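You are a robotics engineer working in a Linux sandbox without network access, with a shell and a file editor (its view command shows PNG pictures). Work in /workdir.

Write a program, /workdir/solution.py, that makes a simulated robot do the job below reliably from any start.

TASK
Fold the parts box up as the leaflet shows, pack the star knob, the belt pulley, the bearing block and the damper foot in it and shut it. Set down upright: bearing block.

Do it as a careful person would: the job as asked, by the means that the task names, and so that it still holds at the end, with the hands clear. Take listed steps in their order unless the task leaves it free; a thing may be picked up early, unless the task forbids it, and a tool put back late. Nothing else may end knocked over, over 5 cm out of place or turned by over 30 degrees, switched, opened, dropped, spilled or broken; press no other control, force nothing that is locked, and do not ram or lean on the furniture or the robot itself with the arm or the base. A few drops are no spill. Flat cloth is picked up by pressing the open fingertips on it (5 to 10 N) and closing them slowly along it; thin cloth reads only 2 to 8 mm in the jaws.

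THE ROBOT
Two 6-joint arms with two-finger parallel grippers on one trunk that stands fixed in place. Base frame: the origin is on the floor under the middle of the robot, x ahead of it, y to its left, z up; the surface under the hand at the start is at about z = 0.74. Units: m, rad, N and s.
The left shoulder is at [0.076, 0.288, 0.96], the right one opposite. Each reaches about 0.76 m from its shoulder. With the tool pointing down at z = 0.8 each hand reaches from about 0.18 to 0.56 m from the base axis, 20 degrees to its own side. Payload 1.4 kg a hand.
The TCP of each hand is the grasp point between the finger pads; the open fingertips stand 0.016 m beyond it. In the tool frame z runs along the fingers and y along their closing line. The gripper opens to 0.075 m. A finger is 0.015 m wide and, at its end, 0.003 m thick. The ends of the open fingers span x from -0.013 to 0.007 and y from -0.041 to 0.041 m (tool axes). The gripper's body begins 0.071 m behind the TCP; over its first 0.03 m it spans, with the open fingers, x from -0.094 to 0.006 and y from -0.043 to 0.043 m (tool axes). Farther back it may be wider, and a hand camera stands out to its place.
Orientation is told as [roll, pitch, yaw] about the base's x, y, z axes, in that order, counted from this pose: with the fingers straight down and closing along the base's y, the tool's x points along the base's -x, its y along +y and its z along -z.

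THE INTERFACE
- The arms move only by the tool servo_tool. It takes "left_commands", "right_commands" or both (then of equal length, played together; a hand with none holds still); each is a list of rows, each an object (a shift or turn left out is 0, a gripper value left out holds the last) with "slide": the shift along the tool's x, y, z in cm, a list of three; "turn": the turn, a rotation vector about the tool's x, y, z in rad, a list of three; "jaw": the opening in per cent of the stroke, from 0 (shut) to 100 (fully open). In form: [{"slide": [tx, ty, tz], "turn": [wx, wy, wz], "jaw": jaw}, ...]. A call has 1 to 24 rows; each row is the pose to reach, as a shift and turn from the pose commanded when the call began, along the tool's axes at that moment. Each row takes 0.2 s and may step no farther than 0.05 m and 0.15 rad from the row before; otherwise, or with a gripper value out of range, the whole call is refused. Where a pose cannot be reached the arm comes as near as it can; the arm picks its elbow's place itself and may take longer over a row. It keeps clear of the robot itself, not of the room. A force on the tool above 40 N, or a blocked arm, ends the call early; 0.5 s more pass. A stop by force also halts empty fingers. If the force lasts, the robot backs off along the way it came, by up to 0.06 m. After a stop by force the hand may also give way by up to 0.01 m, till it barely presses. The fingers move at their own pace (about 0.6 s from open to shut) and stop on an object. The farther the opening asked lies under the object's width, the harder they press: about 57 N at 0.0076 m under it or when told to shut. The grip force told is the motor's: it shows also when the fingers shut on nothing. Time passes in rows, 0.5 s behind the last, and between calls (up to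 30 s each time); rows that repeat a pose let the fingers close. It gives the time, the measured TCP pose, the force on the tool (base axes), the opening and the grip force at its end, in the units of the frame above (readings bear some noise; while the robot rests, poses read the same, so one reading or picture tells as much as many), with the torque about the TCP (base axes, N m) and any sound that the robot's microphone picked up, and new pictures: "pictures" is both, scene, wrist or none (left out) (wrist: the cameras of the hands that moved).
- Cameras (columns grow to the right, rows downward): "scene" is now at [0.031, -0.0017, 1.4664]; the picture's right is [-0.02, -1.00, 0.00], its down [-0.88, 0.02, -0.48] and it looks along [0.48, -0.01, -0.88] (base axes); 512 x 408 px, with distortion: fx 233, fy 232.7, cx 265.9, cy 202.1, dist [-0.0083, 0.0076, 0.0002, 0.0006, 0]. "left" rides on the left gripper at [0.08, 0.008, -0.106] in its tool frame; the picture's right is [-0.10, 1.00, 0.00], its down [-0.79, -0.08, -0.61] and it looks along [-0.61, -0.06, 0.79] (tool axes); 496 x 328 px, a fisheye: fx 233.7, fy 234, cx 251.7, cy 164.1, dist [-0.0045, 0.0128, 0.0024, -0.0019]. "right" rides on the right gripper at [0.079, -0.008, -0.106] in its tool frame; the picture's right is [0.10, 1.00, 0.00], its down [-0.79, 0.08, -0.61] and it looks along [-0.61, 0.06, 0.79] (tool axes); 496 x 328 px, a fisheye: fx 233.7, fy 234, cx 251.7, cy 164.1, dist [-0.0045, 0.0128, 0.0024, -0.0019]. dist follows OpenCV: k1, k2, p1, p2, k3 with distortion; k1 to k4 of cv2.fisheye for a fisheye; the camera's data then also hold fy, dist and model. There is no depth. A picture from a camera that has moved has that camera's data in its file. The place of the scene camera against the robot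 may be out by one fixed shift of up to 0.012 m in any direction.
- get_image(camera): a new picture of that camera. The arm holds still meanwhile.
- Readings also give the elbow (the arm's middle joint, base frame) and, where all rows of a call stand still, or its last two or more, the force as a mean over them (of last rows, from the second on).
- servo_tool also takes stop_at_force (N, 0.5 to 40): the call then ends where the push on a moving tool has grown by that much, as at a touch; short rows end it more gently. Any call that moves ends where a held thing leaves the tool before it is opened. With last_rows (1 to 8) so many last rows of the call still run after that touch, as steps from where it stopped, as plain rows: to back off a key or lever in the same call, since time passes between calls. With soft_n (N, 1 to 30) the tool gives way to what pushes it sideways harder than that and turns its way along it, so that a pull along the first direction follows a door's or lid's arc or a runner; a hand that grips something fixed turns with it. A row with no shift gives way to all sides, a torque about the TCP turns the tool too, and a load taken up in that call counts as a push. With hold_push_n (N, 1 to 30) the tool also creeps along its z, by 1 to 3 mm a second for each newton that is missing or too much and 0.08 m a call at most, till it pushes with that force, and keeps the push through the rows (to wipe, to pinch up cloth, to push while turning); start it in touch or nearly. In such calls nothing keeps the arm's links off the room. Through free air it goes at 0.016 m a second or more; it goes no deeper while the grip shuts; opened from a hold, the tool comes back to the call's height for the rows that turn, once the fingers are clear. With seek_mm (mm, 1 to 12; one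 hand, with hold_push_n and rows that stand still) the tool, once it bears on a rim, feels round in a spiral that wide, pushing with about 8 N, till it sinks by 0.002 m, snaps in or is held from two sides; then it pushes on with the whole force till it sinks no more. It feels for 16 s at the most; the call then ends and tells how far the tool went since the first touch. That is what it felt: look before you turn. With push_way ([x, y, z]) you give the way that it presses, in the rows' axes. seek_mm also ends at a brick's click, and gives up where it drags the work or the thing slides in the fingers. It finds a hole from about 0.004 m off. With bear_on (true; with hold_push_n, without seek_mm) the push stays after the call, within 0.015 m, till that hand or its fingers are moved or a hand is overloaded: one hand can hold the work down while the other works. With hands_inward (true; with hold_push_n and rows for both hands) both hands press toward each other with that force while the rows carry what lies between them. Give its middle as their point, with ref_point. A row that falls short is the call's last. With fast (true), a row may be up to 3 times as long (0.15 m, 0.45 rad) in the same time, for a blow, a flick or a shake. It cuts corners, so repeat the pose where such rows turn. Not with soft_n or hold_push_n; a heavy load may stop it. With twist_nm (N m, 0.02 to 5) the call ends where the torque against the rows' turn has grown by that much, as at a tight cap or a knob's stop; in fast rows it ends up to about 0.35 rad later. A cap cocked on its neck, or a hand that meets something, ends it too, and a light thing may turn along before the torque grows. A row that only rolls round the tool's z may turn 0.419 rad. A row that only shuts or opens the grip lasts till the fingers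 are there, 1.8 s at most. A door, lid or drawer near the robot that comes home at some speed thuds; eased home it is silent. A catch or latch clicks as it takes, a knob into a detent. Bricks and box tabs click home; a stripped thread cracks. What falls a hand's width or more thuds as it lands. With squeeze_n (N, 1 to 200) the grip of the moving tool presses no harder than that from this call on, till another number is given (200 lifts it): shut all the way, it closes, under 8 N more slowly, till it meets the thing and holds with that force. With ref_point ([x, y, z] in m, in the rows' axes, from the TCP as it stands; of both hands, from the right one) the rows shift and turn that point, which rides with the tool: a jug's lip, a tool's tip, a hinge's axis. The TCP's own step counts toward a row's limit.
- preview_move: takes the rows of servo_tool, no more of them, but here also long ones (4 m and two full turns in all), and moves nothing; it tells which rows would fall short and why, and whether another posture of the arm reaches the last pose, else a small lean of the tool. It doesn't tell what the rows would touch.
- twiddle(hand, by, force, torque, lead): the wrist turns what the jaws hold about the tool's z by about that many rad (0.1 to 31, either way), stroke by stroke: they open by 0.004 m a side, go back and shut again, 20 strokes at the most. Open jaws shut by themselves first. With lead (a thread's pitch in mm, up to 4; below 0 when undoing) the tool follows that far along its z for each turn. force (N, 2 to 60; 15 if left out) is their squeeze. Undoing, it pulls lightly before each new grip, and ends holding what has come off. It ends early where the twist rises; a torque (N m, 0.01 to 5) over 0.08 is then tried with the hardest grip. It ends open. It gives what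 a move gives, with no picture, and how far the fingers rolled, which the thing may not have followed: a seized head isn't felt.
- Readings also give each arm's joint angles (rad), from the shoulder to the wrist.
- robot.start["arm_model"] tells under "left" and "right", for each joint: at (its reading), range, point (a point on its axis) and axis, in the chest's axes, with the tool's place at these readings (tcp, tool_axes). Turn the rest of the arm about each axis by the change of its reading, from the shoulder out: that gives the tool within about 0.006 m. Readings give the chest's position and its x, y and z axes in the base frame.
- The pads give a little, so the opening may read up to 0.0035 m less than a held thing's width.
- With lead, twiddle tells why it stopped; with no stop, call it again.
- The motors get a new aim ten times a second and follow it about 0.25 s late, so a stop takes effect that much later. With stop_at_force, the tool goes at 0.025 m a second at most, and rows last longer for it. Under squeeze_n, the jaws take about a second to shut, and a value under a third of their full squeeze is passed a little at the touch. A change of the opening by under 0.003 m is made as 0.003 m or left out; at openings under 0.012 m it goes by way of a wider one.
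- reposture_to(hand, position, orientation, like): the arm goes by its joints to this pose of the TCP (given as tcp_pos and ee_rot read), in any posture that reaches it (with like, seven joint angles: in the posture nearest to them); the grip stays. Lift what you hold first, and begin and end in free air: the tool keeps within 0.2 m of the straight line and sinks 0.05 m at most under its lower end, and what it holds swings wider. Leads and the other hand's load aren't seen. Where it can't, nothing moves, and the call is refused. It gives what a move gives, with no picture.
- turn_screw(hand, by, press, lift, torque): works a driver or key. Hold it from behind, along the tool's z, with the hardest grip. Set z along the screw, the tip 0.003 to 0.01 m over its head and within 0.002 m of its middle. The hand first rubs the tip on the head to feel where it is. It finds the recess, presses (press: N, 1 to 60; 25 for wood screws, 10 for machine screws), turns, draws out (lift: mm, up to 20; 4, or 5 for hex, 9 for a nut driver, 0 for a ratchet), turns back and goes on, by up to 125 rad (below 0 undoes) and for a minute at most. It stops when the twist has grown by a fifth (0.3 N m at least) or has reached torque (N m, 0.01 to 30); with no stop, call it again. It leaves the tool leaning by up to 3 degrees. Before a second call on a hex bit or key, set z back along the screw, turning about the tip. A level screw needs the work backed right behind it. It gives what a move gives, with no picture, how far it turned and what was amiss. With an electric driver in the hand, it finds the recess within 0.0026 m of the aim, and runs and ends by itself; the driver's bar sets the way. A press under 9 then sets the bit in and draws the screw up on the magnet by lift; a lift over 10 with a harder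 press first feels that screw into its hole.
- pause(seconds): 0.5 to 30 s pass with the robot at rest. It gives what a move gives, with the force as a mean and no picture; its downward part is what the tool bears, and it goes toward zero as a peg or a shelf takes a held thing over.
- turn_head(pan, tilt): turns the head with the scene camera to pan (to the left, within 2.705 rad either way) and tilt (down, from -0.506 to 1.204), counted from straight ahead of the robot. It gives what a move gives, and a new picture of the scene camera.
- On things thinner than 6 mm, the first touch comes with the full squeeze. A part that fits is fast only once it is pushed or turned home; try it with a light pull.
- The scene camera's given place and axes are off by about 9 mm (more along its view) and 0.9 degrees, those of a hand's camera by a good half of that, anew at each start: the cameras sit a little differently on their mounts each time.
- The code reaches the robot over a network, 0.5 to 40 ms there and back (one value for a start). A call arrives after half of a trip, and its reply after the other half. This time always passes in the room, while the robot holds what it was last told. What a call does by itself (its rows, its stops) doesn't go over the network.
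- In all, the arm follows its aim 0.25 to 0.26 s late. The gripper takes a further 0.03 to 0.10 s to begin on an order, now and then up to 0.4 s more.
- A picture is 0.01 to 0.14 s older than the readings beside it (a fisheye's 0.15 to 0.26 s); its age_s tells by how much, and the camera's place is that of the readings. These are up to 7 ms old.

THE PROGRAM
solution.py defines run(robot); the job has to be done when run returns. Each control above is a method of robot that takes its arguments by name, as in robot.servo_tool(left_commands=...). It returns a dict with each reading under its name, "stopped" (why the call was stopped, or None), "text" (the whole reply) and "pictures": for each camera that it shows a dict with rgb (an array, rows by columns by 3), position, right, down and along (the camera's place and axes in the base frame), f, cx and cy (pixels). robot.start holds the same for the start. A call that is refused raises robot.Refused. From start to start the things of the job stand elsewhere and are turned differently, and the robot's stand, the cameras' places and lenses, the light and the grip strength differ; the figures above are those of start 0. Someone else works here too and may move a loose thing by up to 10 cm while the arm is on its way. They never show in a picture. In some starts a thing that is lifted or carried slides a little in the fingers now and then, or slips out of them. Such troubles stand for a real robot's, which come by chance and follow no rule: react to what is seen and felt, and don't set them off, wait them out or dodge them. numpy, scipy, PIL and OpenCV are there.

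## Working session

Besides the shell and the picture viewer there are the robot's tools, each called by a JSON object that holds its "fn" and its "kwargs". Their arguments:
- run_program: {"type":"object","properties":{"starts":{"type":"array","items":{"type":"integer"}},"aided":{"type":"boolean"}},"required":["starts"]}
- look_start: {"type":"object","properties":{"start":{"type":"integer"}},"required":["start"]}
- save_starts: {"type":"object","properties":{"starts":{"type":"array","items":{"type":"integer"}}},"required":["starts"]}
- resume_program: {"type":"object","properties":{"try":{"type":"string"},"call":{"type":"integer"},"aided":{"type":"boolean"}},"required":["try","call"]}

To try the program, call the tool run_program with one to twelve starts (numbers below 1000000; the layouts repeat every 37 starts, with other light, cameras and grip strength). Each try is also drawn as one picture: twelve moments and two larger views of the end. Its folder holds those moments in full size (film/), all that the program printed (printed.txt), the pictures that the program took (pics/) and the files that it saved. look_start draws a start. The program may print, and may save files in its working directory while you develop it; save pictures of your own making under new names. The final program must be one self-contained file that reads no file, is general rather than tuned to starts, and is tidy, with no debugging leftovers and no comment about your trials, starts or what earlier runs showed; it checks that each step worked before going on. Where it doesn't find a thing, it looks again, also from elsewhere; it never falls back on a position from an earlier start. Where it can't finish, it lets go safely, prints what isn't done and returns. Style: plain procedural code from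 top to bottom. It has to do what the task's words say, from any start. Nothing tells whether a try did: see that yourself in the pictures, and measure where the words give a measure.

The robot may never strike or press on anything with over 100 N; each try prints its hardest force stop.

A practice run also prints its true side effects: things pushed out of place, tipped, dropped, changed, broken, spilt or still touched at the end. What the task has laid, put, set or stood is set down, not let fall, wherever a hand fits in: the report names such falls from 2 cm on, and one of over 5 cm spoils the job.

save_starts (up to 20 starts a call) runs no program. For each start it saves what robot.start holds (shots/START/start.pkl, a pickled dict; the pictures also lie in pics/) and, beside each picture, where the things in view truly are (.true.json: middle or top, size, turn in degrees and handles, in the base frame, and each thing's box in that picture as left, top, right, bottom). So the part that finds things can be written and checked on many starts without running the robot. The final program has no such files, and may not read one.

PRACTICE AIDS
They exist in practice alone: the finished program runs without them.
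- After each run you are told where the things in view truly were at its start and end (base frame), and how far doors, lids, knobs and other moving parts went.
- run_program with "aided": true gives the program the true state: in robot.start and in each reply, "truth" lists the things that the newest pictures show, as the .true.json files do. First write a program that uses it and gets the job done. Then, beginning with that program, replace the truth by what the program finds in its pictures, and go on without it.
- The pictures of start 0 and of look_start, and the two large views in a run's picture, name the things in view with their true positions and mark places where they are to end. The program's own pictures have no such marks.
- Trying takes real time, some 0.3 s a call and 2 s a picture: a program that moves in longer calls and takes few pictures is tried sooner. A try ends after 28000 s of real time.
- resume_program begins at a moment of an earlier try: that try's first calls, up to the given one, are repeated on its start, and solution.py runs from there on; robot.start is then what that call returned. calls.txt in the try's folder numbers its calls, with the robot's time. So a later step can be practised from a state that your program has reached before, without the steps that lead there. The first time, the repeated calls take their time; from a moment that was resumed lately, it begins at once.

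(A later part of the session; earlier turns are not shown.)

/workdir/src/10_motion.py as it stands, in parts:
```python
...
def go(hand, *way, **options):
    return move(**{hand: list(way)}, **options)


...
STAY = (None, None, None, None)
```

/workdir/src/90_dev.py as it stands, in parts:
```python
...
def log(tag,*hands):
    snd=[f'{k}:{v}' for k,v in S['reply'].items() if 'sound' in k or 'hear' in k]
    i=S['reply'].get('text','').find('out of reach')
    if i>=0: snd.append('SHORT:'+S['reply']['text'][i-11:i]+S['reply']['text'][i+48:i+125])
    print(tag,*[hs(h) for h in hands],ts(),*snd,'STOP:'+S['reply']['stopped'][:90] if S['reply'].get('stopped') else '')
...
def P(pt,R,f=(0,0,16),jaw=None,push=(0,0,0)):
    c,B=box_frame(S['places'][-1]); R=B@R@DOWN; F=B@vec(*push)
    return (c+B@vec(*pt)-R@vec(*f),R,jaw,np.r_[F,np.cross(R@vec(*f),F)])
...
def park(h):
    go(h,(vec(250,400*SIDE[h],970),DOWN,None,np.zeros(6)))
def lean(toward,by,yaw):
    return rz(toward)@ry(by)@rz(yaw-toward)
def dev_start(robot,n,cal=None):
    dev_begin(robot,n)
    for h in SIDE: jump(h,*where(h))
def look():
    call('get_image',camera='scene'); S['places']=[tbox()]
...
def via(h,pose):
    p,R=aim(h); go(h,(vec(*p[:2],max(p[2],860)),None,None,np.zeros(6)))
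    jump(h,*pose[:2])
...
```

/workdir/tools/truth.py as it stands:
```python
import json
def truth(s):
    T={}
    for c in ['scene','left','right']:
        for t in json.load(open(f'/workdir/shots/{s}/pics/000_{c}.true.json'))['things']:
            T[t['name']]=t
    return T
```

```bash
cd /workdir; cat src/20_vision.py src/30_calib.py
```

```text
# ---------------------------------------------------------------- the box
# Box frame: origin on the table under the middle of the floor, X to the box's right, Y toward the lid.

def make_panels():
    """name: (parent, point on the hinge, way the panel runs from it, outline starting and ending at the hinge)."""
    panels = {
        'floor': (None, (0, 0), (0, 1), [(-86.5, -71.6), (86.5, -71.6), (86.5, 71.6), (-86.5, 71.6)]),
        'front': ('floor', (0, -71.6), (0, -1), [(-86.8, -71.6), (-86.8, -114.7), (86.8, -114.7), (86.8, -71.6)]),
        'rim': ('front', (0, -114.7), (0, -1), [(-83, -114.7), (-83, -121.5), (83, -121.5), (83, -114.7)]),
        'inner': ('rim', (0, -121.5), (0, -1), [(-83, -121.5), (-82, -162), (-66, -162), (-64, -165), (-32, -165), (-30, -162),
                                                (30, -162), (32, -165), (64, -165), (66, -162), (82, -162), (83, -121.5)]),
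        'back': ('floor', (0, 71.6), (0, 1), [(86.5, 71.6), (86.5, 114.8), (-86.5, 114.8), (-86.5, 71.6)]),
        'lid': ('back', (0, 114.8), (0, 1), [(81.7, 114.8), (81.7, 247.1), (-81.7, 247.1), (-81.7, 114.8)]),
        'flap': ('lid', (0, 247.1), (0, 1), [(77, 247.1), (65.5, 282), (-65.5, 282), (-77, 247.1)]),
    }
    right = {
        'side': ('floor', (86.5, 0), (1, 0), [(86.5, -68.2), (129.5, -68.2), (129.5, 68.2), (86.5, 68.2)]),
        'front ear': ('side', (108, -68.2), (0, -1), [(90.3, -68.2), (90.3, -123.5), (118, -123.5), (127.5, -104), (127.5, -68.2)]),
        'back ear': ('side', (108, 68.2), (0, 1), [(127.5, 68.2), (127.5, 100), (118, 118), (90.3, 118), (90.3, 68.2)]),
        'wing': ('lid', (81.7, 180), (1, 0), [(81.7, 122), (94, 127), (106, 141), (116.5, 160), (116.5, 226), (81.7, 241)]),
    }
    for word, s in (('right ', 1), ('left ', -1)):
        for name, (parent, at, way, outline) in right.items():
            panels[word + name] = (word + parent if parent == 'side' else parent, (s * at[0], at[1]), (s * way[0], way[1]),
                                   [(s * x, y) for x, y in outline][::s])
    return panels


PANELS = make_panels()
UP = vec(0, 0, 1)


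def frames(folds):
    """Per panel the turn and shift that take points of the flat blank to their folded place."""
    out = {}
    for name, (parent, at, way, _) in PANELS.items():
        R, t = out.get(parent, (np.eye(3), np.zeros(3)))
        own, pivot = turn(np.cross(vec(*way, 0), UP) * np.radians(folds.get(name, 0))), vec(*at, 1.5)
        out[name] = R @ own, t + R @ (pivot - own @ pivot)
    return out


def make_marks():
    """Short pieces of the dark lines on the blank: (panel, kind, middle, direction, half length)."""
    lines = []
    for name, (parent, at, way, outline) in PANELS.items():
        hinges = [(vec(*p[1]), vec(*p[2])) for p in PANELS.values() if p[0] == name]
        if parent:
            a, b = vec(*outline[0], 3), vec(*outline[-1], 3)
            if name not in ('rim', 'inner'):
                lines.append((name, 'crease', a + unit(b - a) * 6, b - unit(b - a) * 6))
            for a, b in zip(np.array(outline[:-1]), np.array(outline[1:])):
                if norm(b - a) > 12 and not any(abs((a - h) @ w) + abs((b - h) @ w) < 0.1 for h, w in hinges):
                    lines.append((name, 'edge', vec(*a, 1.5), vec(*b, 1.5)))
    for s in (1, -1):
        lines.append(('floor', 'slot', vec(33 * s, -64.6, 2.2), vec(64 * s, -64.6, 2.2)))
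    marks = []
    for name, kind, a, b in lines:
        n = max(1, round(norm(b - a) / 16))
        marks += [(name, kind, a + (b - a) * (i + 0.5) / n, unit(b - a), norm(b - a) / n / 2) for i in range(n)]
    return [np.array(column) for column in zip(*marks)]


MARKS = make_marks()


def hidden(points, eye, placed):
    """Which points lie behind some panel, seen from the eye."""
    out = np.zeros(len(points), bool)
    for name, (R, t) in placed.items():
        a, e = (points - t) @ R, (eye - t) @ R
        outline = np.array(PANELS[name][3], float)
        way = unit(np.roll(outline, -1, 0) - outline)
        if name == 'inner':
            outline, way = outline[[0, 1, 10, 11]], unit(outline[[1, 10, 11, 0]] - outline[[0, 1, 10, 11]])
        for face in (0.0, 3.0):
            share = (face - a[:, 2]) / (e[2] - a[:, 2] + 1e-9)
            hit = (a + (e - a) * share[:, None])[:, None, :2] - outline
            within = (way[:, 0] * hit[..., 1] - way[:, 1] * hit[..., 0] > -1).all(1)
            out |= within & (share * norm(e - a) > 5) & (share < 1)
    return out


def visible_marks(folds, eye, skip=()):
    """The marks to be expected from the eye: their numbers, middles and directions."""
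    placed = frames(folds)
    names, kinds, middle, way, _ = MARKS
    R, t = np.array([placed[n][0] for n in names]), np.array([placed[n][1] for n in names])
    m, d, up = np.einsum('nij,nj->ni', R, middle) + t, np.einsum('nij,nj->ni', R, way), R[:, :, 2]
    look = unit(eye - m)
    flat = np.array([abs(folds.get(n, 0)) < 12 for n in names])
    good = np.where(kinds == 'edge', (np.cross(d, up) * look).sum(1) > 0.22, flat & ((up * look).sum(1) > 0.3))
    good &= ~hidden(m, eye, placed) & ~np.isin(names, list(skip)) & (abs((d * look).sum(1)) < 0.93)
    return np.nonzero(good)[0], m[good], d[good]


# ---------------------------------------------------------------- cameras

def camera_of(pic):
    return pic['position'] * 1000, np.stack([pic['right'], pic['down'], pic['along']], 1)


def project(pic, cam, points):
    q = (points - cam[0]) @ cam[1]
    x, y, z, k = q[..., 0], q[..., 1], q[..., 2], pic['dist']
    if pic['model'] == 'fisheye':
        r = np.hypot(x, y) + 1e-9
        t = np.arctan2(r, z)
        t2 = np.minimum(t * t, 2.5)
        d = t * (1 + t2 * (k[0] + t2 * (k[1] + t2 * (k[2] + t2 * k[3])))) / r
        a, b = x * d, y * d
    else:
        x, y = x / np.maximum(z, 1), y / np.maximum(z, 1)
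        r2 = np.minimum(x * x + y * y, 4)
        d = 1 + r2 * (k[0] + r2 * (k[1] + r2 * k[4]))
        a = x * d + 2 * k[2] * x * y + k[3] * (r2 + 2 * x * x)
        b = y * d + k[2] * (r2 + 2 * y * y) + 2 * k[3] * x * y
    return np.stack([pic['f'] * a + pic['cx'], pic['fy'] * b + pic['cy']], -1)


def sample(image, uv, how=cv2.INTER_LINEAR):
    flat = uv.reshape(uv.shape[0], -1, 2).astype(np.float32)
    return cv2.remap(image, flat[..., 0], flat[..., 1], how).reshape(uv.shape[:-1] + image.shape[2:])


def prepare(pic):
    """Add the log brightness and a mask of what may be card or table (not gripper, robot or lens rim)."""
    if 'light' not in pic:
        rgb = pic['rgb'].astype(np.float32)
        soft = cv2.GaussianBlur(rgb, (0, 0), 0.8)
        level = np.percentile(soft[..., 0], 75)
        warm = (soft[..., 0] - soft[..., 2] > 0.16 * soft[..., 0]) & (soft[..., 0] > 0.3 * level)
        warm = cv2.morphologyEx(warm.astype(np.uint8), cv2.MORPH_CLOSE, cv2.getStructuringElement(cv2.MORPH_ELLIPSE, (9, 9)))
        pic['light'] = np.log(np.maximum(rgb.mean(2), 0.25 * level))
        pic['free'] = cv2.erode(warm, np.ones((3, 3), np.uint8), borderValue=0)
    return pic


def find_marks(pic, cam, folds, reach, skip=()):
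    """Search across each expected mark, up to reach mm, for a dark line. Gives numbers, picture points and normals."""
    ids, m, d = visible_marks(folds, cam[0], skip)
    centre = project(pic, cam, m)
    inside = sample(pic['free'], centre[None], cv2.INTER_NEAREST)[0] > 0 if len(ids) else np.zeros(0, bool)
    ids, m, d, centre = ids[inside], m[inside], d[inside], centre[inside]
    if not len(ids):
        return ids, centre, centre, 0
    along = project(pic, cam, m[:, None] + d[:, None] * (MARKS[4][ids, None] * np.linspace(-0.9, 0.9, 11))[..., None])
    normal = unit((along[:, -1] - along[:, 0])[:, ::-1] * [-1, 1])
    pixel = np.clip(pic['f'] / norm(m - cam[0]), 0.55, 2.0)
    steps = np.arange(-2 * reach - 12, 2 * reach + 13) / 2
    uv = along[:, None] + steps[None, :, None, None] * (normal * pixel[:, None])[:, None, None]
    profile = sample(pic['light'], uv).mean(2)
    free = cv2.erode(sample(pic['free'], uv, cv2.INTER_NEAREST).min(2), np.ones((1, 13), np.uint8))
    ridge = gaussian_filter1d(profile, 3.0, axis=1, order=2, mode='nearest') * 9
    crease = (MARKS[1][ids] == 'crease')[:, None]
    slope = abs(gaussian_filter1d(profile, 3.0, axis=1, order=1, mode='nearest')) * 3
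    worth = np.where(crease, np.minimum(ridge, 0.07 - ridge), ridge - 0.012) - 0.4 * slope
    peak = (ridge > np.roll(ridge, 1, 1)) & (ridge >= np.roll(ridge, -1, 1)) & (free > 0) & (abs(steps) <= reach)
    worth = np.where(peak, worth * np.exp(-0.5 * (steps / reach) ** 2), 0)
    i, j = np.arange(len(ids)), np.clip(worth.argmax(1), 1, len(steps) - 2)
    a, b, c = ridge[i, j - 1], ridge[i, j], ridge[i, j + 1]
    offset = steps[j] + 0.25 * (a - c) / np.minimum(a - 2 * b + c, -1e-9)
    good = worth[i, j] > 0.004
    return ids[good], (centre + normal * (offset * pixel)[:, None])[good], normal[good], len(ids)


def mark_places(folds, ids):
    placed, out = frames(folds), np.zeros((len(ids), 3))
    for name in set(MARKS[0][ids]):
        own = MARKS[0][ids] == name
        out[own] = MARKS[2][ids[own]] @ placed[name][0].T + placed[name][1]
    return out


def top_view_ridges(pic, cam, xs, ys):
    """The picture laid onto the card's plane: second derivatives of the brightness (xx, xy, yy) and where they are valid."""
    X, Y = np.meshgrid(xs, ys)
    uv = project(pic, cam, np.stack([X, Y, 0 * X + 2.5], -1))
    light = cv2.GaussianBlur(sample(pic['light'], uv), (0, 0), 1.0)
    free = cv2.erode(sample(pic['free'], uv, cv2.INTER_NEAREST), np.ones((5, 5), np.uint8))
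    return [cv2.Sobel(light, cv2.CV_32F, i, 2 - i) * free / 4 for i in (2, 1, 0)], free


def shift_search(pic, cam, folds, spread):
    """A camera place, within spread mm and a few degrees of cam, from which the flat marks lie on dark lines."""
    ids, m, d = visible_marks(folds, cam[0])
    low = m[:, 2] < 4
    ids, m, d = ids[low], m[low], d[low]
    n, best = int(spread / 2), (-1, cam)
    xs, ys = np.arange(-140 - 2 * n, 141 + 2 * n, 2.0), np.arange(-170 - 2 * n, 291 + 2 * n, 2.0)
    templates = np.zeros((2, 231, 141), np.float32)
    for mid, way, half in zip(m, d, MARKS[4][ids]):
        if abs(way[:2]).max() > 0.99:
            a, b = [tuple(np.round((mid[:2] + way[:2] * half * s + [140, 170]) / 2).astype(int)) for s in (1, -1)]
            cv2.line(templates[int(abs(way[0]) > 0.5)], a, b, 1, 1)
    templates = [cv2.GaussianBlur(t, (0, 0), 1.2) for t in templates]
    for yaw in np.arange(-4, 5) * spread / 25:
        for scale in 1 + np.arange(-2, 3) * spread / 1500:
            tried = rz(yaw) @ cam[0] * [1, 1, scale], rz(yaw) @ cam[1]
            (xx, _, yy), _ = top_view_ridges(pic, tried, xs, ys)
            ridges = cv2.blur(xx, (1, 7)), cv2.blur(yy, (7, 1))
            score = sum(cv2.matchTemplate(np.clip(r, -0.004, 0.016), t, cv2.TM_CCORR) for r, t in zip(ridges, templates))
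            row, column = np.unravel_index(score.argmax(), score.shape)
            if score.max() > best[0]:
                best = score.max(), (tried[0] - vec(column - n, row - n, 0) * 2, tried[1])
    return best[1]


def fit_view(pic, cam, folds, reach, slack, loose=(), skip=()):
    """Fit the camera's place in the box frame, and the loose folds, to the dark lines in a picture.

    slack is how far (mm, degrees) cam may be off. Gives a dict with the camera, the folds and how well they are known.
    """
    prepare(pic)
    pivot = cam[0] + cam[1][:, 2] * 150
    scale = vec(*[slack[0]] * 3, *[slack[1]] * 3, *[10] * len(loose))

    def unpack(x):
        R = turn(np.radians(x[3:6]))
        return (pivot + R @ (cam[0] - pivot) + x[:3], R @ cam[1]), {**folds, **{n: folds.get(n, 0) + a for n, a in zip(loose, x[6:])}}

    x = np.zeros(len(scale))
    for far in [r for r in (12, 10, 8, 6, 5, 4, 3, 3, 2) if r <= reach]:
        ids, uv, normal, expected = find_marks(pic, *unpack(x), far, skip)
        if len(ids) < 6:
            return {'cam': cam, 'folds': folds, 'count': 0, 'share': 0, 'seen': {}}
        noise = max(1, far / 3) * np.hypot(0.25, 0.35 * pic['f'] / norm(mark_places(folds, ids) - cam[0]))
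        fixed = mark_places(folds, ids)

        def misses(x):
            c, f = unpack(x)
            return ((project(pic, c, mark_places(f, ids) if loose else fixed) - uv) * normal).sum(1) / noise

        for _ in range(4):
            e = misses(x)
            J = np.stack([(misses(x + step) - e) / 0.01 for step in np.eye(len(x)) * 0.01], 1)
            w = 1 / (1 + e * e / 2)
            info = J.T @ (J * w[:, None])
            x = x - np.linalg.solve(info + np.diag(scale ** -2), J.T @ (w * e) + x / scale ** 2)
    agree = abs(misses(x)) < 2
    c, f = unpack(x)
    cov = np.linalg.inv(info + np.diag((scale * 10) ** -2))
    return {'cam': c, 'folds': f, 'pivot': pivot + x[:3], 'cov': cov[:6, :6], 'count': int(agree.sum()), 'share': agree.sum() / expected,
            'seen': {n: int((MARKS[0][ids[agree]] == n).sum()) for n in PANELS}}


# ---------------------------------------------------------------- calibration
# Per arm: six joint offsets (degrees), the shift of its foot, and the shift and turn of its camera.

CAL_SPREAD = vec(1.0, 1.5, 1.5, 3, 2.5, 2.5, 3, 2, 1, 8, 4, 12, 0.4, 0.4, 0.4)


def box_frame(box):
    return vec(box[0], box[1], TABLE), rz(box[2])


def mounted(mount, cal):
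    return mount[0] + cal[9:12], turn(np.radians(cal[12:15])) @ mount[1]


def expected_camera(view, cal, box):
    """The place of a hand's camera in the box frame."""
    (p, R), (m, M), (c, B) = true_pose(view['hand'], view['q'], cal), mounted(view['mount'], cal), box_frame(box)
    return B.T @ (p + R @ m - c), B.T @ R @ M


def view_of(hand, pic):
    (p, R), (c, C) = read_pose(hand), camera_of(pic)
    return {'hand': hand, 'pic': pic, 'q': joints_for(hand, p, R)[0], 'mount': (R.T @ (c - p), R.T @ C), 'gap': gap(hand)}


def tip_points(opening):
    return np.array([[TIP[0], s * (opening / 2 + TIP[1]), TIP[2]] for s in (-1, 1)])


TIP = (6.0, 2.6, 16.0)


def note_fingertips(view):
    """Find the two open fingertips in a hand's picture; they tell where its camera sits."""
    pic, found = view['pic'], []
    for u, v in project(pic, view['mount'], tip_points(view['gap'])):
        x0, y0 = int(u) - 32, int(v) - 30
        patch = cv2.resize(pic['rgb'][y0:y0 + 70, x0:x0 + 64, 0].astype(np.float32), None, fx=4, fy=4, interpolation=cv2.INTER_CUBIC)
        dark, bright = np.percentile(patch, [2, 70])
        labels = cv2.connectedComponents((patch < (dark + bright) / 2).astype(np.uint8))[1]
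        lowest = labels[-1][labels[-1] > 0]
        if bright < 2 * dark or not len(lowest):
            return
        rows, columns = np.nonzero(labels == np.bincount(lowest).argmax())
        end = (rows > rows.min() + 4) & (rows < rows.min() + 16)
        if rows.min() < 8 or not 20 < end.sum() < 350 or np.ptp(columns[end]) > 40:
            return
        found.append([x0 + (columns[end].mean() + 0.5) / 4 - 0.5, y0 + (rows.min() + 0.5) / 4 - 0.5])
    S['tips'][view['hand']].append((view, np.array(found)))


def view_misses(view, cal, box):
    """How far a fitted camera lies from the expected one, in units of what it may."""
    (p, R), fit = expected_camera(view, cal, box), view['fit']
    D = R @ fit['cam'][1].T
    shift = p + D @ (fit['pivot'] - fit['cam'][0]) - fit['pivot']
    return view['weight'] @ np.r_[shift, np.degrees(cv2.Rodrigues(D)[0].ravel())]


def keep_view(view):
    """File a fitted view under the box's present place."""
    cov = view['fit']['cov'] + np.diag(vec(0.8, 0.8, 0.6, 0.25, 0.25, 0.25) ** 2)
    view['weight'], view['place'] = np.linalg.inv(np.linalg.cholesky(cov)), len(S['places']) - 1
    S['views'].append(view)


def calibrate():
    """Fit both arms' errors and the box's places to all views, fingertips and touches."""
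    def unpack(x):
        return {'left': x[:15], 'right': x[15:30]}, x[30:].reshape(-1, 3)

    def terms():
        own = {'left': np.arange(15), 'right': np.arange(15, 30)}
        for view in S['views']:
            yield np.r_[own[view['hand']], 30 + 3 * view['place'] + np.arange(3)], lambda y, v=view: view_misses(v, y[:15], y[15:])
        for hand in SIDE:
            for view, uv in S['tips'][hand][-8:]:
                yield own[hand], lambda y, v=view, uv=uv: (project(v['pic'], mounted(v['mount'], y), tip_points(v['gap'])) - uv).ravel() / 1.2
        for hand, q, corners, height in S['touches']:
            def low(y, hand=hand, q=q, corners=corners, height=height):
                p, R = true_pose(hand, q, y)
                return vec((p[2] + (corners @ R[2]).min() - height) / 0.7)
            yield own[hand], low

    x = np.r_[S['cal']['left'], S['cal']['right'], np.ravel(S['places'])]
    centre = np.r_[np.zeros(30), x[30:]]
    spread = np.r_[CAL_SPREAD, CAL_SPREAD, [30, 30, 10] * len(S['places'])]
    for rounds in range(6):
        H, g = np.diag(spread ** -2.0), (x - centre) / spread ** 2
        for ids, misses in terms():
            e = misses(x[ids])
            J = np.stack([(misses(x[ids] + step) - e) / 0.01 for step in np.eye(len(ids)) * 0.01], 1)
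            w = 1 / (1 + (e @ e) / len(e) / (4 if rounds > 1 else 100))
            H[np.ix_(ids, ids)] += w * J.T @ J
            g[ids] += w * J.T @ e
        change = np.linalg.solve(H, g)
        x = x - change
        if rounds > 1 and abs(change).max() < 0.1:
            break
    S['cal'], places = unpack(x)
    S['places'] = list(places)
```

```bash
cd /workdir; for f in g0 g2 g3 g4; do echo "#### $f"; cat exp/$f.py; done; cat tools/b.sh; cat tools/design.py tools/d2.py tools/show.py tools/lib.py; ls runs | tail -8
```

```text
#### g0
def holder(h,x,y,by=25,toward=None,yaw=90):
    R=lean(90+90*SIDE[h] if toward is None else toward,by,yaw)
    return lambda z=3,push=(0,0,0):P((x,y,z),R,jaw=0,push=push)
def side(s):
    w,h=('right','left') if s>0 else ('left','right'); name=w+' side'
    hold=holder(h,-45*s,0,28)
    f=(0,-15*s,16); R=lean(90-90*s,5,90)
    at=lambda x,z,R,fx=0,fz=0:P((s*x,0,z),R,f,30,(s*fx,0,fz))
    def arc(a,r,R,N,t,back=0): return at(86.5-back+r*cos(a)+1.5*sin(a),1.5+r*sin(a)-1.5*cos(a),R,-N*cos(a)-t*sin(a),-N*sin(a)+t*cos(a))
    move(**{h:[hold(80),hold(8)],w:[at(135,80,R),at(135,8,R)]})
    go(h,hold(),hold(push=(0,0,-22)),step=10)
    for N in (18,22,26):
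        go(w,at(135,8,R),at(135,0,R),at(135,0,R,0,-6),at(128,0,R,-10,-6),step=5)
        move(**{h:[hold(push=(s*N*.6,0,-28))],w:[at(128,0,R,-N,-5),*[arc(a,43,R,N,min(3,a*.3),1.5) for a in (3,12,20,28)],STAY,STAY,STAY]},step=4,pictures='wrist'); log('lift',w)
        move(**{h:[hold(push=(0,0,-22))],w:[arc(24,43,R,0,0),at(140,20,R)]},pictures='wrist'); log('free',w)
        if ang(name)>4.5: break
    R2=lean(90-90*s,35,90)
    go(w,at(140,6,R2),step=15)
    go(w,at(136,1.7,R2,0,-4),at(124,1.7,R2,-6,-3),arc(15,38,R2,3,2),arc(30,36,R2,2,3),step=5)
    go(w,*[arc(a,33,R2,0,5) for a in range(45,141,5)],step=10,pictures='wrist'); log('over',w)
    call('pause',seconds=6)
    go(w,*[arc(a,33,R2,0,0) for a in range(140,65,-10)],at(125,70,R2),step=10)
    go(h,hold(),hold(80)); look(); log('side done')
def ear(s,e,top=150):
    w,h=('right','left') if s>0 else ('left','right'); name=w+(' front ear' if e<0 else ' back ear')
    hold=holder(h,-40*s,-25*e,28)
    def arc(a,push=1,off=0,up=0):
        t=np.clip((a-50)/40,0,1)
        R=lean(90-s*(90+20+a*.3),30-8*t,90-35*s)
        p=against(name,{w+' side':82,name:a},(s*(96+20*t),e*(68.2+48-10*t)),R,push=push*1.0,off=off)
        return (p[0]+[0,0,up],*p[1:])
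    move(**{h:[hold(80),hold(8)],w:[arc(0,0,12,70),arc(0,0,12)]})
    go(h,hold(),hold(push=(0,0,-15)),step=10)
    for a0,a1 in ((0,30),(35,60),(65,90),(95,120),(125,top)):
        go(w,*[arc(a) for a in range(a0,a1+1,5)],step=10,pictures='wrist'); log(a1,w)
    call('pause',seconds=6)
    go(w,*[arc(a,0) for a in range(top,70,-15)],arc(70,0,0,60),step=15)
    go(h,hold(),hold(80)); look(); log('ear done')
#### g2
def front_tip(top=50):
    h='left'
    go('right',(aim('right')[0]+[0,-60,40],None,None,None)); park('right')
    R=rx(-15)@lean(180,3,90)
    at=lambda up,jaw:P((-86.5-(22+up)*.05,-38,23+up),R,(0,0,0),jaw)
    via(h,at(80,26)); go(h,at(60,26),at(0,26),step=15)
    go(h,at(0,0),STAY,STAY,STAY,squeeze_n=40)
    g=at(0,0)
    go(h,*[swung(g,(0,-71.6,0),rx(t),(0,0,3)) for t in np.linspace(0,top,5)],step=10); log(top,h)
    call('pause',seconds=3)
    go(h,*[swung(g,(0,-71.6,0),rx(t),(0,0,1)) for t in np.linspace(top,0,6)],step=15)
    go(h,at(0,26),STAY,STAY,at(70,26)); look(); log('tipped')
def front_roll(X=20):
    w,h='right','left'
    hold=holder(h,-38,32,25,toward=-158,yaw=43)
    R=ry(26)@lean(-90,8,180); g=50
    def on(f,r,i,s,push=2,off=0): return against('inner',{'front':f,'rim':r,'inner':i},(X,-121.5-s),R,np.clip(f*.6,14,46) if r<10 else 46,-1,push,off)
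    go(h,hold(90),hold(8)); go(h,hold(),hold(push=(0,0,-20)),step=10)
    via(w,P((X,-175,90),R,(0,-7,16),14))
    go(w,P((X,-175,15),R,(0,-7,16),14),step=15)
    go(w,*[on(*k) for k in ((22,2,2,29,0),(45,6,5,27),(70,8,7,30),(90,8,7,33),(92,15,12,33,4),(92,35,13,33,4),(92,55,14,33,4),(91,75,15,32,4),(90,92,21,30,4),(90,97,35,29,4))],step=6); log('up',w)
    R=ry(26)@lean(-90,0,180)
    go(w,P((X,-68.2,17),R,corner(R),46,(0,0,-3)),P((X,-68.2,3.5),R,corner(R),46,(0,-2,-2)),STAY,step=4,pictures='wrist'); log('down',w)
    S['lax']=True
    for g in (14,8,6,10.5):
        go(w,(None,None,g,None),STAY,STAY,STAY,pictures='wrist'); log(g,w); print(S['reply']['stopped'] or '')
    call('pause',seconds=2); look(); log('wait',w)
    go(w,(None,None,24,None),STAY,STAY); go(w,P((X,-68,80),R)); go(h,hold(),hold(80)); look(); log('done')
def run(robot):
    dev_start(robot,32); look()
    front_roll()
#### g3
def over(s,top=149,F=12):
    w,h=('right','left') if s>0 else ('left','right'); name=w+' side'
    hold=holder(h,-45*s,0,28)
    R=lean(90-90*s,25,90)
    def arc(a,push,off=0): return against(name,{name:a},(s*(86.5+35),0),R,0,0,push,off)
    go(h,hold(80)); go(w,P((s*110,0,80),R,jaw=0))
    go(h,hold(8),hold(),hold(push=(0,0,-20)),step=10)
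    go(w,arc(79,0,5),*[arc(a,4) for a in range(80,136,11)],arc(top,F),STAY,step=8); log(top,w)
    call('pause',seconds=6); look(); log('held',w)
    go(w,*[arc(a,0) for a in range(140,75,-10)],P((s*110,0,80),R),step=10)
    go(h,hold(),hold(80)); look(); log('side done')
def ear(s,e,top=148,side=88,first=-25):
    w,h=('right','left') if s>0 else ('left','right'); name=w+(' front ear' if e<0 else ' back ear')
    hold=holder(h,-40*s,-25*e,28)
    def arc(a,push=1,off=0,up=0):
        t=np.clip((a-50)/40,0,1)
        R=lean(90-s*(90+20+a*.3),30-8*t,90-35*s)
        p=against(name,{w+' side':side,name:a},(s*(96+20*t),e*(68.2+48-10*t)),R,push=push*1.0,off=off)
        return (p[0]+[0,0,up],*p[1:])
    move(**{h:[hold(80),hold(8)],w:[arc(first,0,10,70),arc(first,0,10)]})
    go(h,hold(),hold(push=(0,0,-15)),step=10)
    for a0,a1 in ((first,60),(65,top)):
        go(w,*[arc(a) for a in np.linspace(a0,a1,12)],step=10,pictures='wrist'); log(a1,w)
    call('pause',seconds=6)
    go(w,*[arc(a,0) for a in range(top,70,-15)],arc(70,0,0,60),step=15)
    go(h,hold(),hold(80)); look(); log('ear done')
def run(robot):
    dev_start(robot,32); look()
    over(-1); over(1); ear(1,-1); ear(-1,-1)
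#### g4
def run(robot):
    dev_start(robot,32); look()
    w='right'; R=lean(0,10,90)
    at=lambda z,f=0:P((0,-68,z),R,jaw=0,push=(0,0,-f))
    via(w,at(80)); go(w,at(50),at(47),step=10)
    for f in (5,10,15,20,25,30):
        go(w,at(46,f),STAY,pictures='wrist'); log(f,w)
    go(w,at(47),at(100),pictures='both'); look(); log('done')
#!/bin/bash
cd /workdir; f=""; for x in "$@"; do f="$f exp/$x.py"; done; cat src/*.py $f > solution.py; python -m py_compile solution.py
from lib import *
SL,SX,SBOX=pickle.load(open('/workdir/v/spheres.pkl','rb'))
S.update(cal={h:np.zeros(15) for h in SIDE},places=[vec(400,100,-90)])
def spheres(hand,q):
    s,d=SIDE[hand],np.degrees(q); base=rz(-s*d[0])
    o=vec(60,300*s,960)+base@vec(20,0,0); R1=base@ry(d[1]); e=o+R1@vec(0,0,264); R2=base@ry(d[1]+d[2]); w=e+R2@vec(-60,0,245)
    R3=base@ry(d[1]+d[2]+d[3]); w2=w+R3@vec(0,0,74); R4=R3@rx(s*(90-d[4])); p,R=pose_for(hand,q)
    return np.array([o,e,w,w2,p])[SL]+np.einsum('sij,sj->si',np.array([R1,R2,R3,R4,R])[SL],SX[:,:3])
def grid(*a): return np.stack(np.meshgrid(*a),-1).reshape(-1,3)
BODY=np.vstack([grid(np.linspace(-94,6,7),np.linspace(-45,45,7),[-71]),grid(np.linspace(-94,6,7),[-55,55],[-85,-110]),grid([-94,6],np.linspace(-45,45,5),[-90,-110]),grid([30,65,102],[-20,0,20],[-95,-130])])
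def hand_points(opening,h0=6):
    h,u,v=[a.ravel() for a in np.meshgrid(np.arange(h0,86,5),np.linspace(0,1,6),[0,1])]
    return np.vstack([BODY]+[np.stack([6-u*(13+h),s*(opening/2+v*(2.6+0.27*h)),16-h],1) for s in (1,-1)])
def panel_gap(pts,folds,skip=()):
    best=(99,'')
    for n,(R,t) in frames(folds).items():
        if n in skip or (abs(R[2,2]-1)<1e-6 and abs(t[2])<1e-6): continue
        a=(pts-t)@R; o=np.array(PANELS[n][3],float)
        if n=='inner': o=o[[0,1,10,11]]
        way=unit(np.roll(o,-1,0)-o); d=a[:,None,:2]-o
        out=np.maximum(-(way[:,0]*d[...,1]-way[:,1]*d[...,0]).min(1),0)
        best=min(best,(np.hypot(out,a[:,2]-1.5).min()-1.5,n))
    return best
def margins(poses,folds=None,skip={}):
    "poses {hand:(p,R,opening,..)} -> dict of margins in mm"
    m={}; sp={}
    c,B=box_frame(S['places'][-1])
    for h,(p,R,j,*_) in poses.items():
        q,room=joints_for(h,p,R); k=h[0]
        lim=np.minimum(q-LIMITS[:,0],LIMITS[:,1]-q); lim[2]=9
        m[k+'q%d'%(lim.argmin()+1)]=np.degrees(lim.min())*2-10
        w=p-R@vec(44,0,166.3)-vec(60,300*SIDE[h],960); ph=q[1:4].sum()
        m[k+'reach']=516.2-np.hypot(np.hypot(*w[:2])-20-74*np.sin(ph),w[2]-74*np.cos(ph))-15
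        sp[h]=spheres(h,q)
        m[k+'plate']=(norm(sp[h]-np.clip(sp[h],[-300,-500,SBOX[1]],[SBOX[0],500,SBOX[2]]))-SX[:,3])[2:].min()-8
        m[k+'table']=min((p+BODY@R.T)[:,2].min(),(sp[h][:,2]-SX[:,3])[:21].min())-TABLE-20
        if folds is not None:
            g,n=panel_gap((p+hand_points(j or 0)@R.T-c)@B,folds,skip.get(h,())); m[k+':'+n]=(g-4)*3
    if len(sp)==2: m['arms']=(norm(sp['left'][:,None]-sp['right'])-SX[:,3][:,None]-SX[:,3]).min()-12
    return m
def worst(keys,x,places):
    w={}
    for pl in places:
        S['places']=[vec(*pl)]
        for i,k in enumerate(keys(*x)):
            for n,v in margins(*k).items():
                if v<w.get(n,(999,))[0]: w[n]=(round(v),pl[1],i)
    return sorted((v,n) for n,v in w.items())
def search(keys,lo,hi,places,n=500,seed=0,cap=40):
    rng=np.random.default_rng(seed); lo,hi=vec(*lo),vec(*hi)
    def sc(x):
        w=worst(keys,x,places); v=np.minimum([a[0][0] for a in w],cap); return -8*np.log(np.exp(-v/8).sum())
    pop=[(sc(x),tuple(x)) for x in rng.uniform(lo,hi,(n//3,len(lo)))]
    for i in range(2*n//3):
        pop=sorted(pop)[-5:]; x=np.clip(pop[rng.integers(5)][1]+rng.normal(size=len(lo))*(hi-lo)*.15*(1-i/(.7*n))*(rng.random(len(lo))<.5),lo,hi); pop.append((sc(x),tuple(x)))
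    x=np.round(max(pop)[1]); print(x,worst(keys,x,places)[:4]); return x
from design import *
F={'left side':90,'right side':90,'left front ear':90,'right front ear':90,'front':90,'rim':90,'inner':90}
for s,w in ((1,'right'),(1,'left'),(-1,'left')):
  h=OTHER[w]; name=('right' if s>0 else 'left')+' back ear'
  def keys(bx,t0,b0,y0,t1,b1,dy,hx,hy,tw,by,hyaw):
    S['places'][-1][0]=bx
    H=P((hx,hy,3),lean(tw,by,hyaw),jaw=0); out=[]
    for a in (-15,45,100,155):
        t=(a+15)/170; R=turn(np.radians([t0+(t1-t0)*t,b0+(b1-b0)*t,0]))@rz(y0+dy*t)
        f={**F,name:a}; out.append(({h:H,w:against(name,f,(s*110,68.2+36),R,off=1)},f,{w:[name]}))
    return out
  for y in (30,130,240):
    print(s,w,y,end=' '); search(keys,(350,-35,-35,-180,-35,-35,-90,-55,-50,-180,0,-180),(430,35,35,180,35,35,90,55,40,180,45,360),[(400,y,-90)],700)
import sys,glob,os; sys.path.insert(0,'/workdir/tools')
from mont import *
# show.py run cam i,j,k [cols scale crop]
run=sorted(glob.glob(f'/workdir/runs/{sys.argv[1]}*'))[-1] if sys.argv[1]!='last' else max(glob.glob('/workdir/runs/*'),key=lambda d:int(os.path.basename(d).split('_')[0]))
fs=sorted(glob.glob(f'{run}/pics/*{sys.argv[2]}.png'),key=lambda f:int(os.path.basename(f).split('_')[0]))
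print(run,len(fs))
if ':' in sys.argv[3]: fs=eval(f'fs[{sys.argv[3]}]')
else: fs=[fs[int(i)] for i in sys.argv[3].split(',')]
cols=int(sys.argv[4]) if len(sys.argv)>4 else 3; sc=float(sys.argv[5]) if len(sys.argv)>5 else 1
crop=[int(v) for v in sys.argv[6].split(',')] if len(sys.argv)>6 else None
mont([cv2.imread(f) if 'scene' in f else cv2.imread(f)[::-1,::-1].copy() for f in fs],'/workdir/v/a.png',cols,sc,labels=[os.path.basename(f) for f in fs],crop=crop)
import glob as _g, sys, pickle, time
sys.path.insert(0,'/workdir/tools')
for _f in sorted(_g.glob('/workdir/src/*.py')): exec(compile(open(_f).read(),_f,'exec'))
from mont import mont
def tb(Tr):
    b=Tr['parts box']; a=np.radians(b['yaw'])
    ys=[(np.arctan2(t['axis'][1],t['axis'][0])-a+np.pi/4)%(np.pi/2)-np.pi/4 for n,t in Tr.items() if SHORT.get(n) in('RS','LS','FW','BW','WT','IW')]
    return vec(b['centre'][0]*1000,b['centre'][1]*1000,np.degrees(a+(np.mean(ys) if ys else 0)))
def draw(pic,cam,folds,k=2,col=(0,255,0),im=None):
    if im is None: im=cv2.resize(pic['rgb'][...,::-1],None,fx=k,fy=k,interpolation=cv2.INTER_CUBIC)
    ids,m,d=visible_marks(folds,cam[0])
    for mm,dd,h in zip(m,d,MARKS[4][ids]):
        a,b=(project(pic,cam,np.array([mm-dd*h*.4,mm+dd*h*.4]))+.5)*k-.5
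        cv2.line(im,tuple((a*16).astype(int)),tuple((b*16).astype(int)),col,1,cv2.LINE_AA,4)
    return im
036_start32
037_start32
038_start32
039_start32
040_start32
041_start32
042_start32
043_start32
```

```bash
cd /workdir; cat > exp/g4.py <<'E'
def run(robot):
    dev_start(robot,32); look()
    park('left')
    w='right'; R=lean(0,10,90)
    at=lambda z,f=0:P((0,-68,z),R,jaw=0,push=(0,0,-f))
    via(w,at(80)); go(w,at(50),at(47),step=10)
    for f in (5,10,15,20,25,30):
        go(w,at(46,f),STAY,pictures='wrist'); log(f,w)
    go(w,at(47),at(100),pictures='both'); look(); log('done')
E
tools/b.sh g0 g4
```

```text
(no output)
```

{"fn": "resume_program", "kwargs": {"try": "042_start32", "call": 98, "aided": true}}

```text
start 32: the program ran to its end; ended at 216 s after 15 calls; force stops 0; side effects: none; picture: runs/044_start32/film.png
truly, at the start (base frame, m): parts box middle [0.428, 0.115, 0.741], turned -88.0 degrees; star knob middle [0.292, -0.097, 0.756], turned -109.0 degrees; parts box inside top [0.43, 0.115, 0.743], turned -88.0 degrees; belt pulley middle [0.269, -0.165, 0.755], turned -109.0 degrees; bearing block middle [0.385, -0.129, 0.758], turned -19.0 degrees; damper foot middle [0.362, -0.197, 0.756], turned -109.0 degrees; order tray middle [0.328, -0.147, 0.747], turned -109.0 degrees; parts box wall top middle [0.31, 0.111, 0.741], turned to -0.0 degrees (shut 90.0, open 0.0); parts box front wall middle [0.335, 0.112, 0.741], turned to -0.0 degrees (shut 90.0, open 0.0); parts box inner wall middle [0.285, 0.111, 0.741], turned to 0.0 degrees (shut 90.0, open 0.0); parts box right front ear middle [0.336, 0.004, 0.741], turned to -0.0 degrees (shut 90.0, open 0.0); parts box left front ear middle [0.33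, 0.22, 0.741], turned to -0.0 degrees (shut 90.0, open 0.0); parts box right side middle [0.431, 0.007, 0.741], turned to 0.0 degrees (shut 90.0, open 0.0); parts box left side middle [0.425, 0.223, 0.741], turned to 0.0 degrees (shut 90.0, open 0.0); parts box back wall middle [0.521, 0.117, 0.741], turned to -0.0 degrees (shut 90.0, open 0.0); parts box right back ear middle [0.523, 0.009, 0.741], turned to 0.0 degrees (shut 90.0, open 0.0)
truly, at the end (base frame, m): parts box middle [0.428, 0.114, 0.742], turned -88.0 degrees; star knob middle [0.292, -0.097, 0.756], turned -109.0 degrees; parts box inside top [0.43, 0.114, 0.743], turned -88.0 degrees; belt pulley middle [0.269, -0.165, 0.755], turned -109.0 degrees; bearing block middle [0.385, -0.129, 0.758], turned -19.0 degrees; damper foot middle [0.362, -0.197, 0.756], turned -109.0 degrees; parts box wall top middle [0.36, 0.111, 0.785], turned to 89.1 degrees (shut 90.0, open 0.0); parts box inner wall middle [0.364, 0.111, 0.763], turned to 90.0 degrees (shut 90.0, open 0.0); parts box front wall middle [0.357, 0.111, 0.763], turned to 89.3 degrees (shut 90.0, open 0.0); parts box left front ear middle [0.358, 0.171, 0.763], turned to 89.5 degrees (shut 90.0, open 0.0); parts box right side middle [0.432, 0.027, 0.763], turned to 89.0 degrees (shut 90.0, open 0.0); parts box left side middle [0.425, 0.201, 0.763], turned to 89.0 degrees (shut 90.0, open 0.0); parts box back wall middle [0.522, 0.117, 0.742], turned to 0.0 degrees (shut 90.0, open 0.0); parts box right back ear middle [0.524, 0.026, 0.763], turned to -11.3 degrees (shut 90.0, open 0.0); parts box left back ear middle [0.517, 0.21, 0.763], turned to -13.1 degrees (shut 90.0, open 0.0); folded blue t-shirt middle [0.355, 0.545, 0.771],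 turned -89.0 degrees
truly, parts that move: parts box wall top turns from 90 (shut) to 0 (open) degrees: -0 at the start, -0 to 89.1 on the way, 89.1 at the end; parts box front wall turns from 90 (shut) to 0 (open) degrees: -0 at the start, -0 to 89.5 on the way, 89.3 at the end; parts box inner wall turns from 90 (shut) to 0 (open) degrees: 0 at the start, 0 to 103.2 on the way, 90 at the end; parts box right front ear turns from 90 (shut) to 0 (open) degrees: -0 at the start, -0 to 89.5 on the way, 89.5 at the end; parts box left front ear turns from 90 (shut) to 0 (open) degrees: -0 at the start, -0 to 89.5 on the way, 89.5 at the end; parts box right side turns from 90 (shut) to 0 (open) degrees: 0 at the start, 0 to 89 on the way, 89 at the end; parts box left side turns from 90 (shut) to 0 (open) degrees: 0 at the start, 0 to 89 on the way, 89 at the end; parts box back wall turns from 90 (shut) to 0 (open) degrees: -0 at the start, -0 to -0 on the way, 0 at the end
  SOUND heard: click, click
5 r e[-0.  -1.8 -0.5] F[-2  2  9] g0 [428 114 -88] RS89 LS89 LFE90 RBE-11 LBE-13 FW89 WT81 IW98 heard:click, click 
10 r e[ 0.6 -1.8 -1.2] F[ 1 -1 12] g0 [428 114 -88] RS89 LS89 LFE90 RBE-11 LBE-13 FW89 WT81 IW98 
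15 r e[ 0.4 -2.7 -2.5] F[-1  1 18] g0 [428 114 -88] RS89 LS89 LFE90 RBE-11 LBE-13 FW89 WT84 IW95 
20 r e[ 0.6 -3.7 -3.9] F[ 1  1 22] g0 [428 114 -88] RS89 LS89 LFE90 RBE-11 LBE-13 FW89 WT87 IW92 
25 r e[ 1.7 -5.1 -6.1] F[-1  1 26] g0 [428 114 -88] RS89 LS89 LFE90 RBE-11 LBE-13 FW89 WT88 IW91 
30 r e[ 3.1 -5.5 -7.9] F[ 0  2 28] g0 [428 114 -88] RS89 LS89 LFE90 RBE-11 LBE-13 FW89 WT89 IW90 
done [428 114 -88] RS89 LS89 LFE90 RBE-11 LBE-13 FW89 WT89 IW90
```

```bash
cd /workdir
cat tools/layouts.py; ls v | head -80; python - <<'E'
import json,glob
f=sorted(glob.glob('/workdir/shots/5/*.true.json')+glob.glob('/workdir/shots/5/pics/*.true.json'))
print(f)
print(open(f[-1]).read()[:900])
E
```

```text
exec(open('/workdir/tools/lib.py').read())
from truth import truth
ims=[]
for s in range(37):
    st=pickle.load(open(f'shots/{s}/start.pkl','rb')); pic=st['pictures']['scene']; Tr=truth(s)
    k=3.6; xs=np.arange(800,60,-k); ys=np.arange(620,-380,-k)
    Y,X=np.meshgrid(ys,xs); im=sample(pic['rgb'],project(pic,camera_of(pic),np.stack([X,Y,0*X+740],-1)))[...,::-1].copy()
    px=lambda p:(np.stack([(620-p[...,1])/k,(800-p[...,0])/k],-1)).astype(np.int32)
    c,B=box_frame(tb(Tr))
    for n,(_,_,_,o) in PANELS.items(): cv2.polylines(im,[px(np.c_[o,np.zeros(len(o))]@B.T+c)],True,(0,0,255),1)
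    if 'order tray' in Tr:
        t=Tr['order tray']; cv2.polylines(im,[px(np.array([[75,100,0],[-75,100,0],[-75,-100,0],[75,-100,0]])@rz(t['yaw']).T+vec(*t['centre'])*1000)],True,(0,255,0),1)
    for sy in (1,-1): cv2.circle(im,tuple(px(vec(60,300*sy))),int(520/k),(255,255,0),1)
    cv2.putText(im,str(s),(3,14),0,.5,(0,255,255),2); ims.append(im)
ims+=[ims[0]*0]*5
cv2.imwrite('v/a.png',np.vstack([np.hstack(ims[i*7:i*7+7]) for i in range(6)]))
a.png
cal12.pkl
cal27.pkl
cal32.pkl
fits.pkl
spheres.pkl
['/workdir/shots/5/pics/000_left.true.json', '/workdir/shots/5/pics/000_right.true.json', '/workdir/shots/5/pics/000_scene.true.json']
{"time_s": 0.0, "things": [{"name": "parts box", "centre": [0.302, 0.289, 0.741], "size": [0.173, 0.143, 0.003], "yaw": -108.0, "tilt": 0, "foot_top_z": [0.74, 0.743], "box": [241, 222, 294, 273]}, {"name": "star knob", "centre": [0.417, 0.046, 0.756], "size": [0.044, 0.04, 0.024], "yaw": -98.0, "tilt": 0, "foot_top_z": [0.744, 0.768], "box": [330, 255, 343, 267]}, {"name": "parts box inside", "top": [0.304, 0.288, 0.743], "size": [0.146, 0.106], "yaw": -108.0}, {"name": "belt pulley", "centre": [0.407, -0.026, 0.755], "size": [0.044, 0.044, 0.022], "yaw": -98.0, "tilt": 0, "foot_top_z": [0.744, 0.766], "box": [345, 269, 360, 284]}, {"name": "bearing block", "centre": [0.514, 0.032, 0.758], "size": [0.05, 0.026, 0.028], "yaw": -8.0, "tilt": 0, "foot_top_z": [0.744, 0.772], "box": [343, 241, 357, 253]}, {"name": "damper foot", "centre": [0.504, -0.039, 0.756], "size": [0.042, 0.042, 0.024
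```

```bash
cd /workdir; python tools/layouts.py
```

```text
(no output)
```

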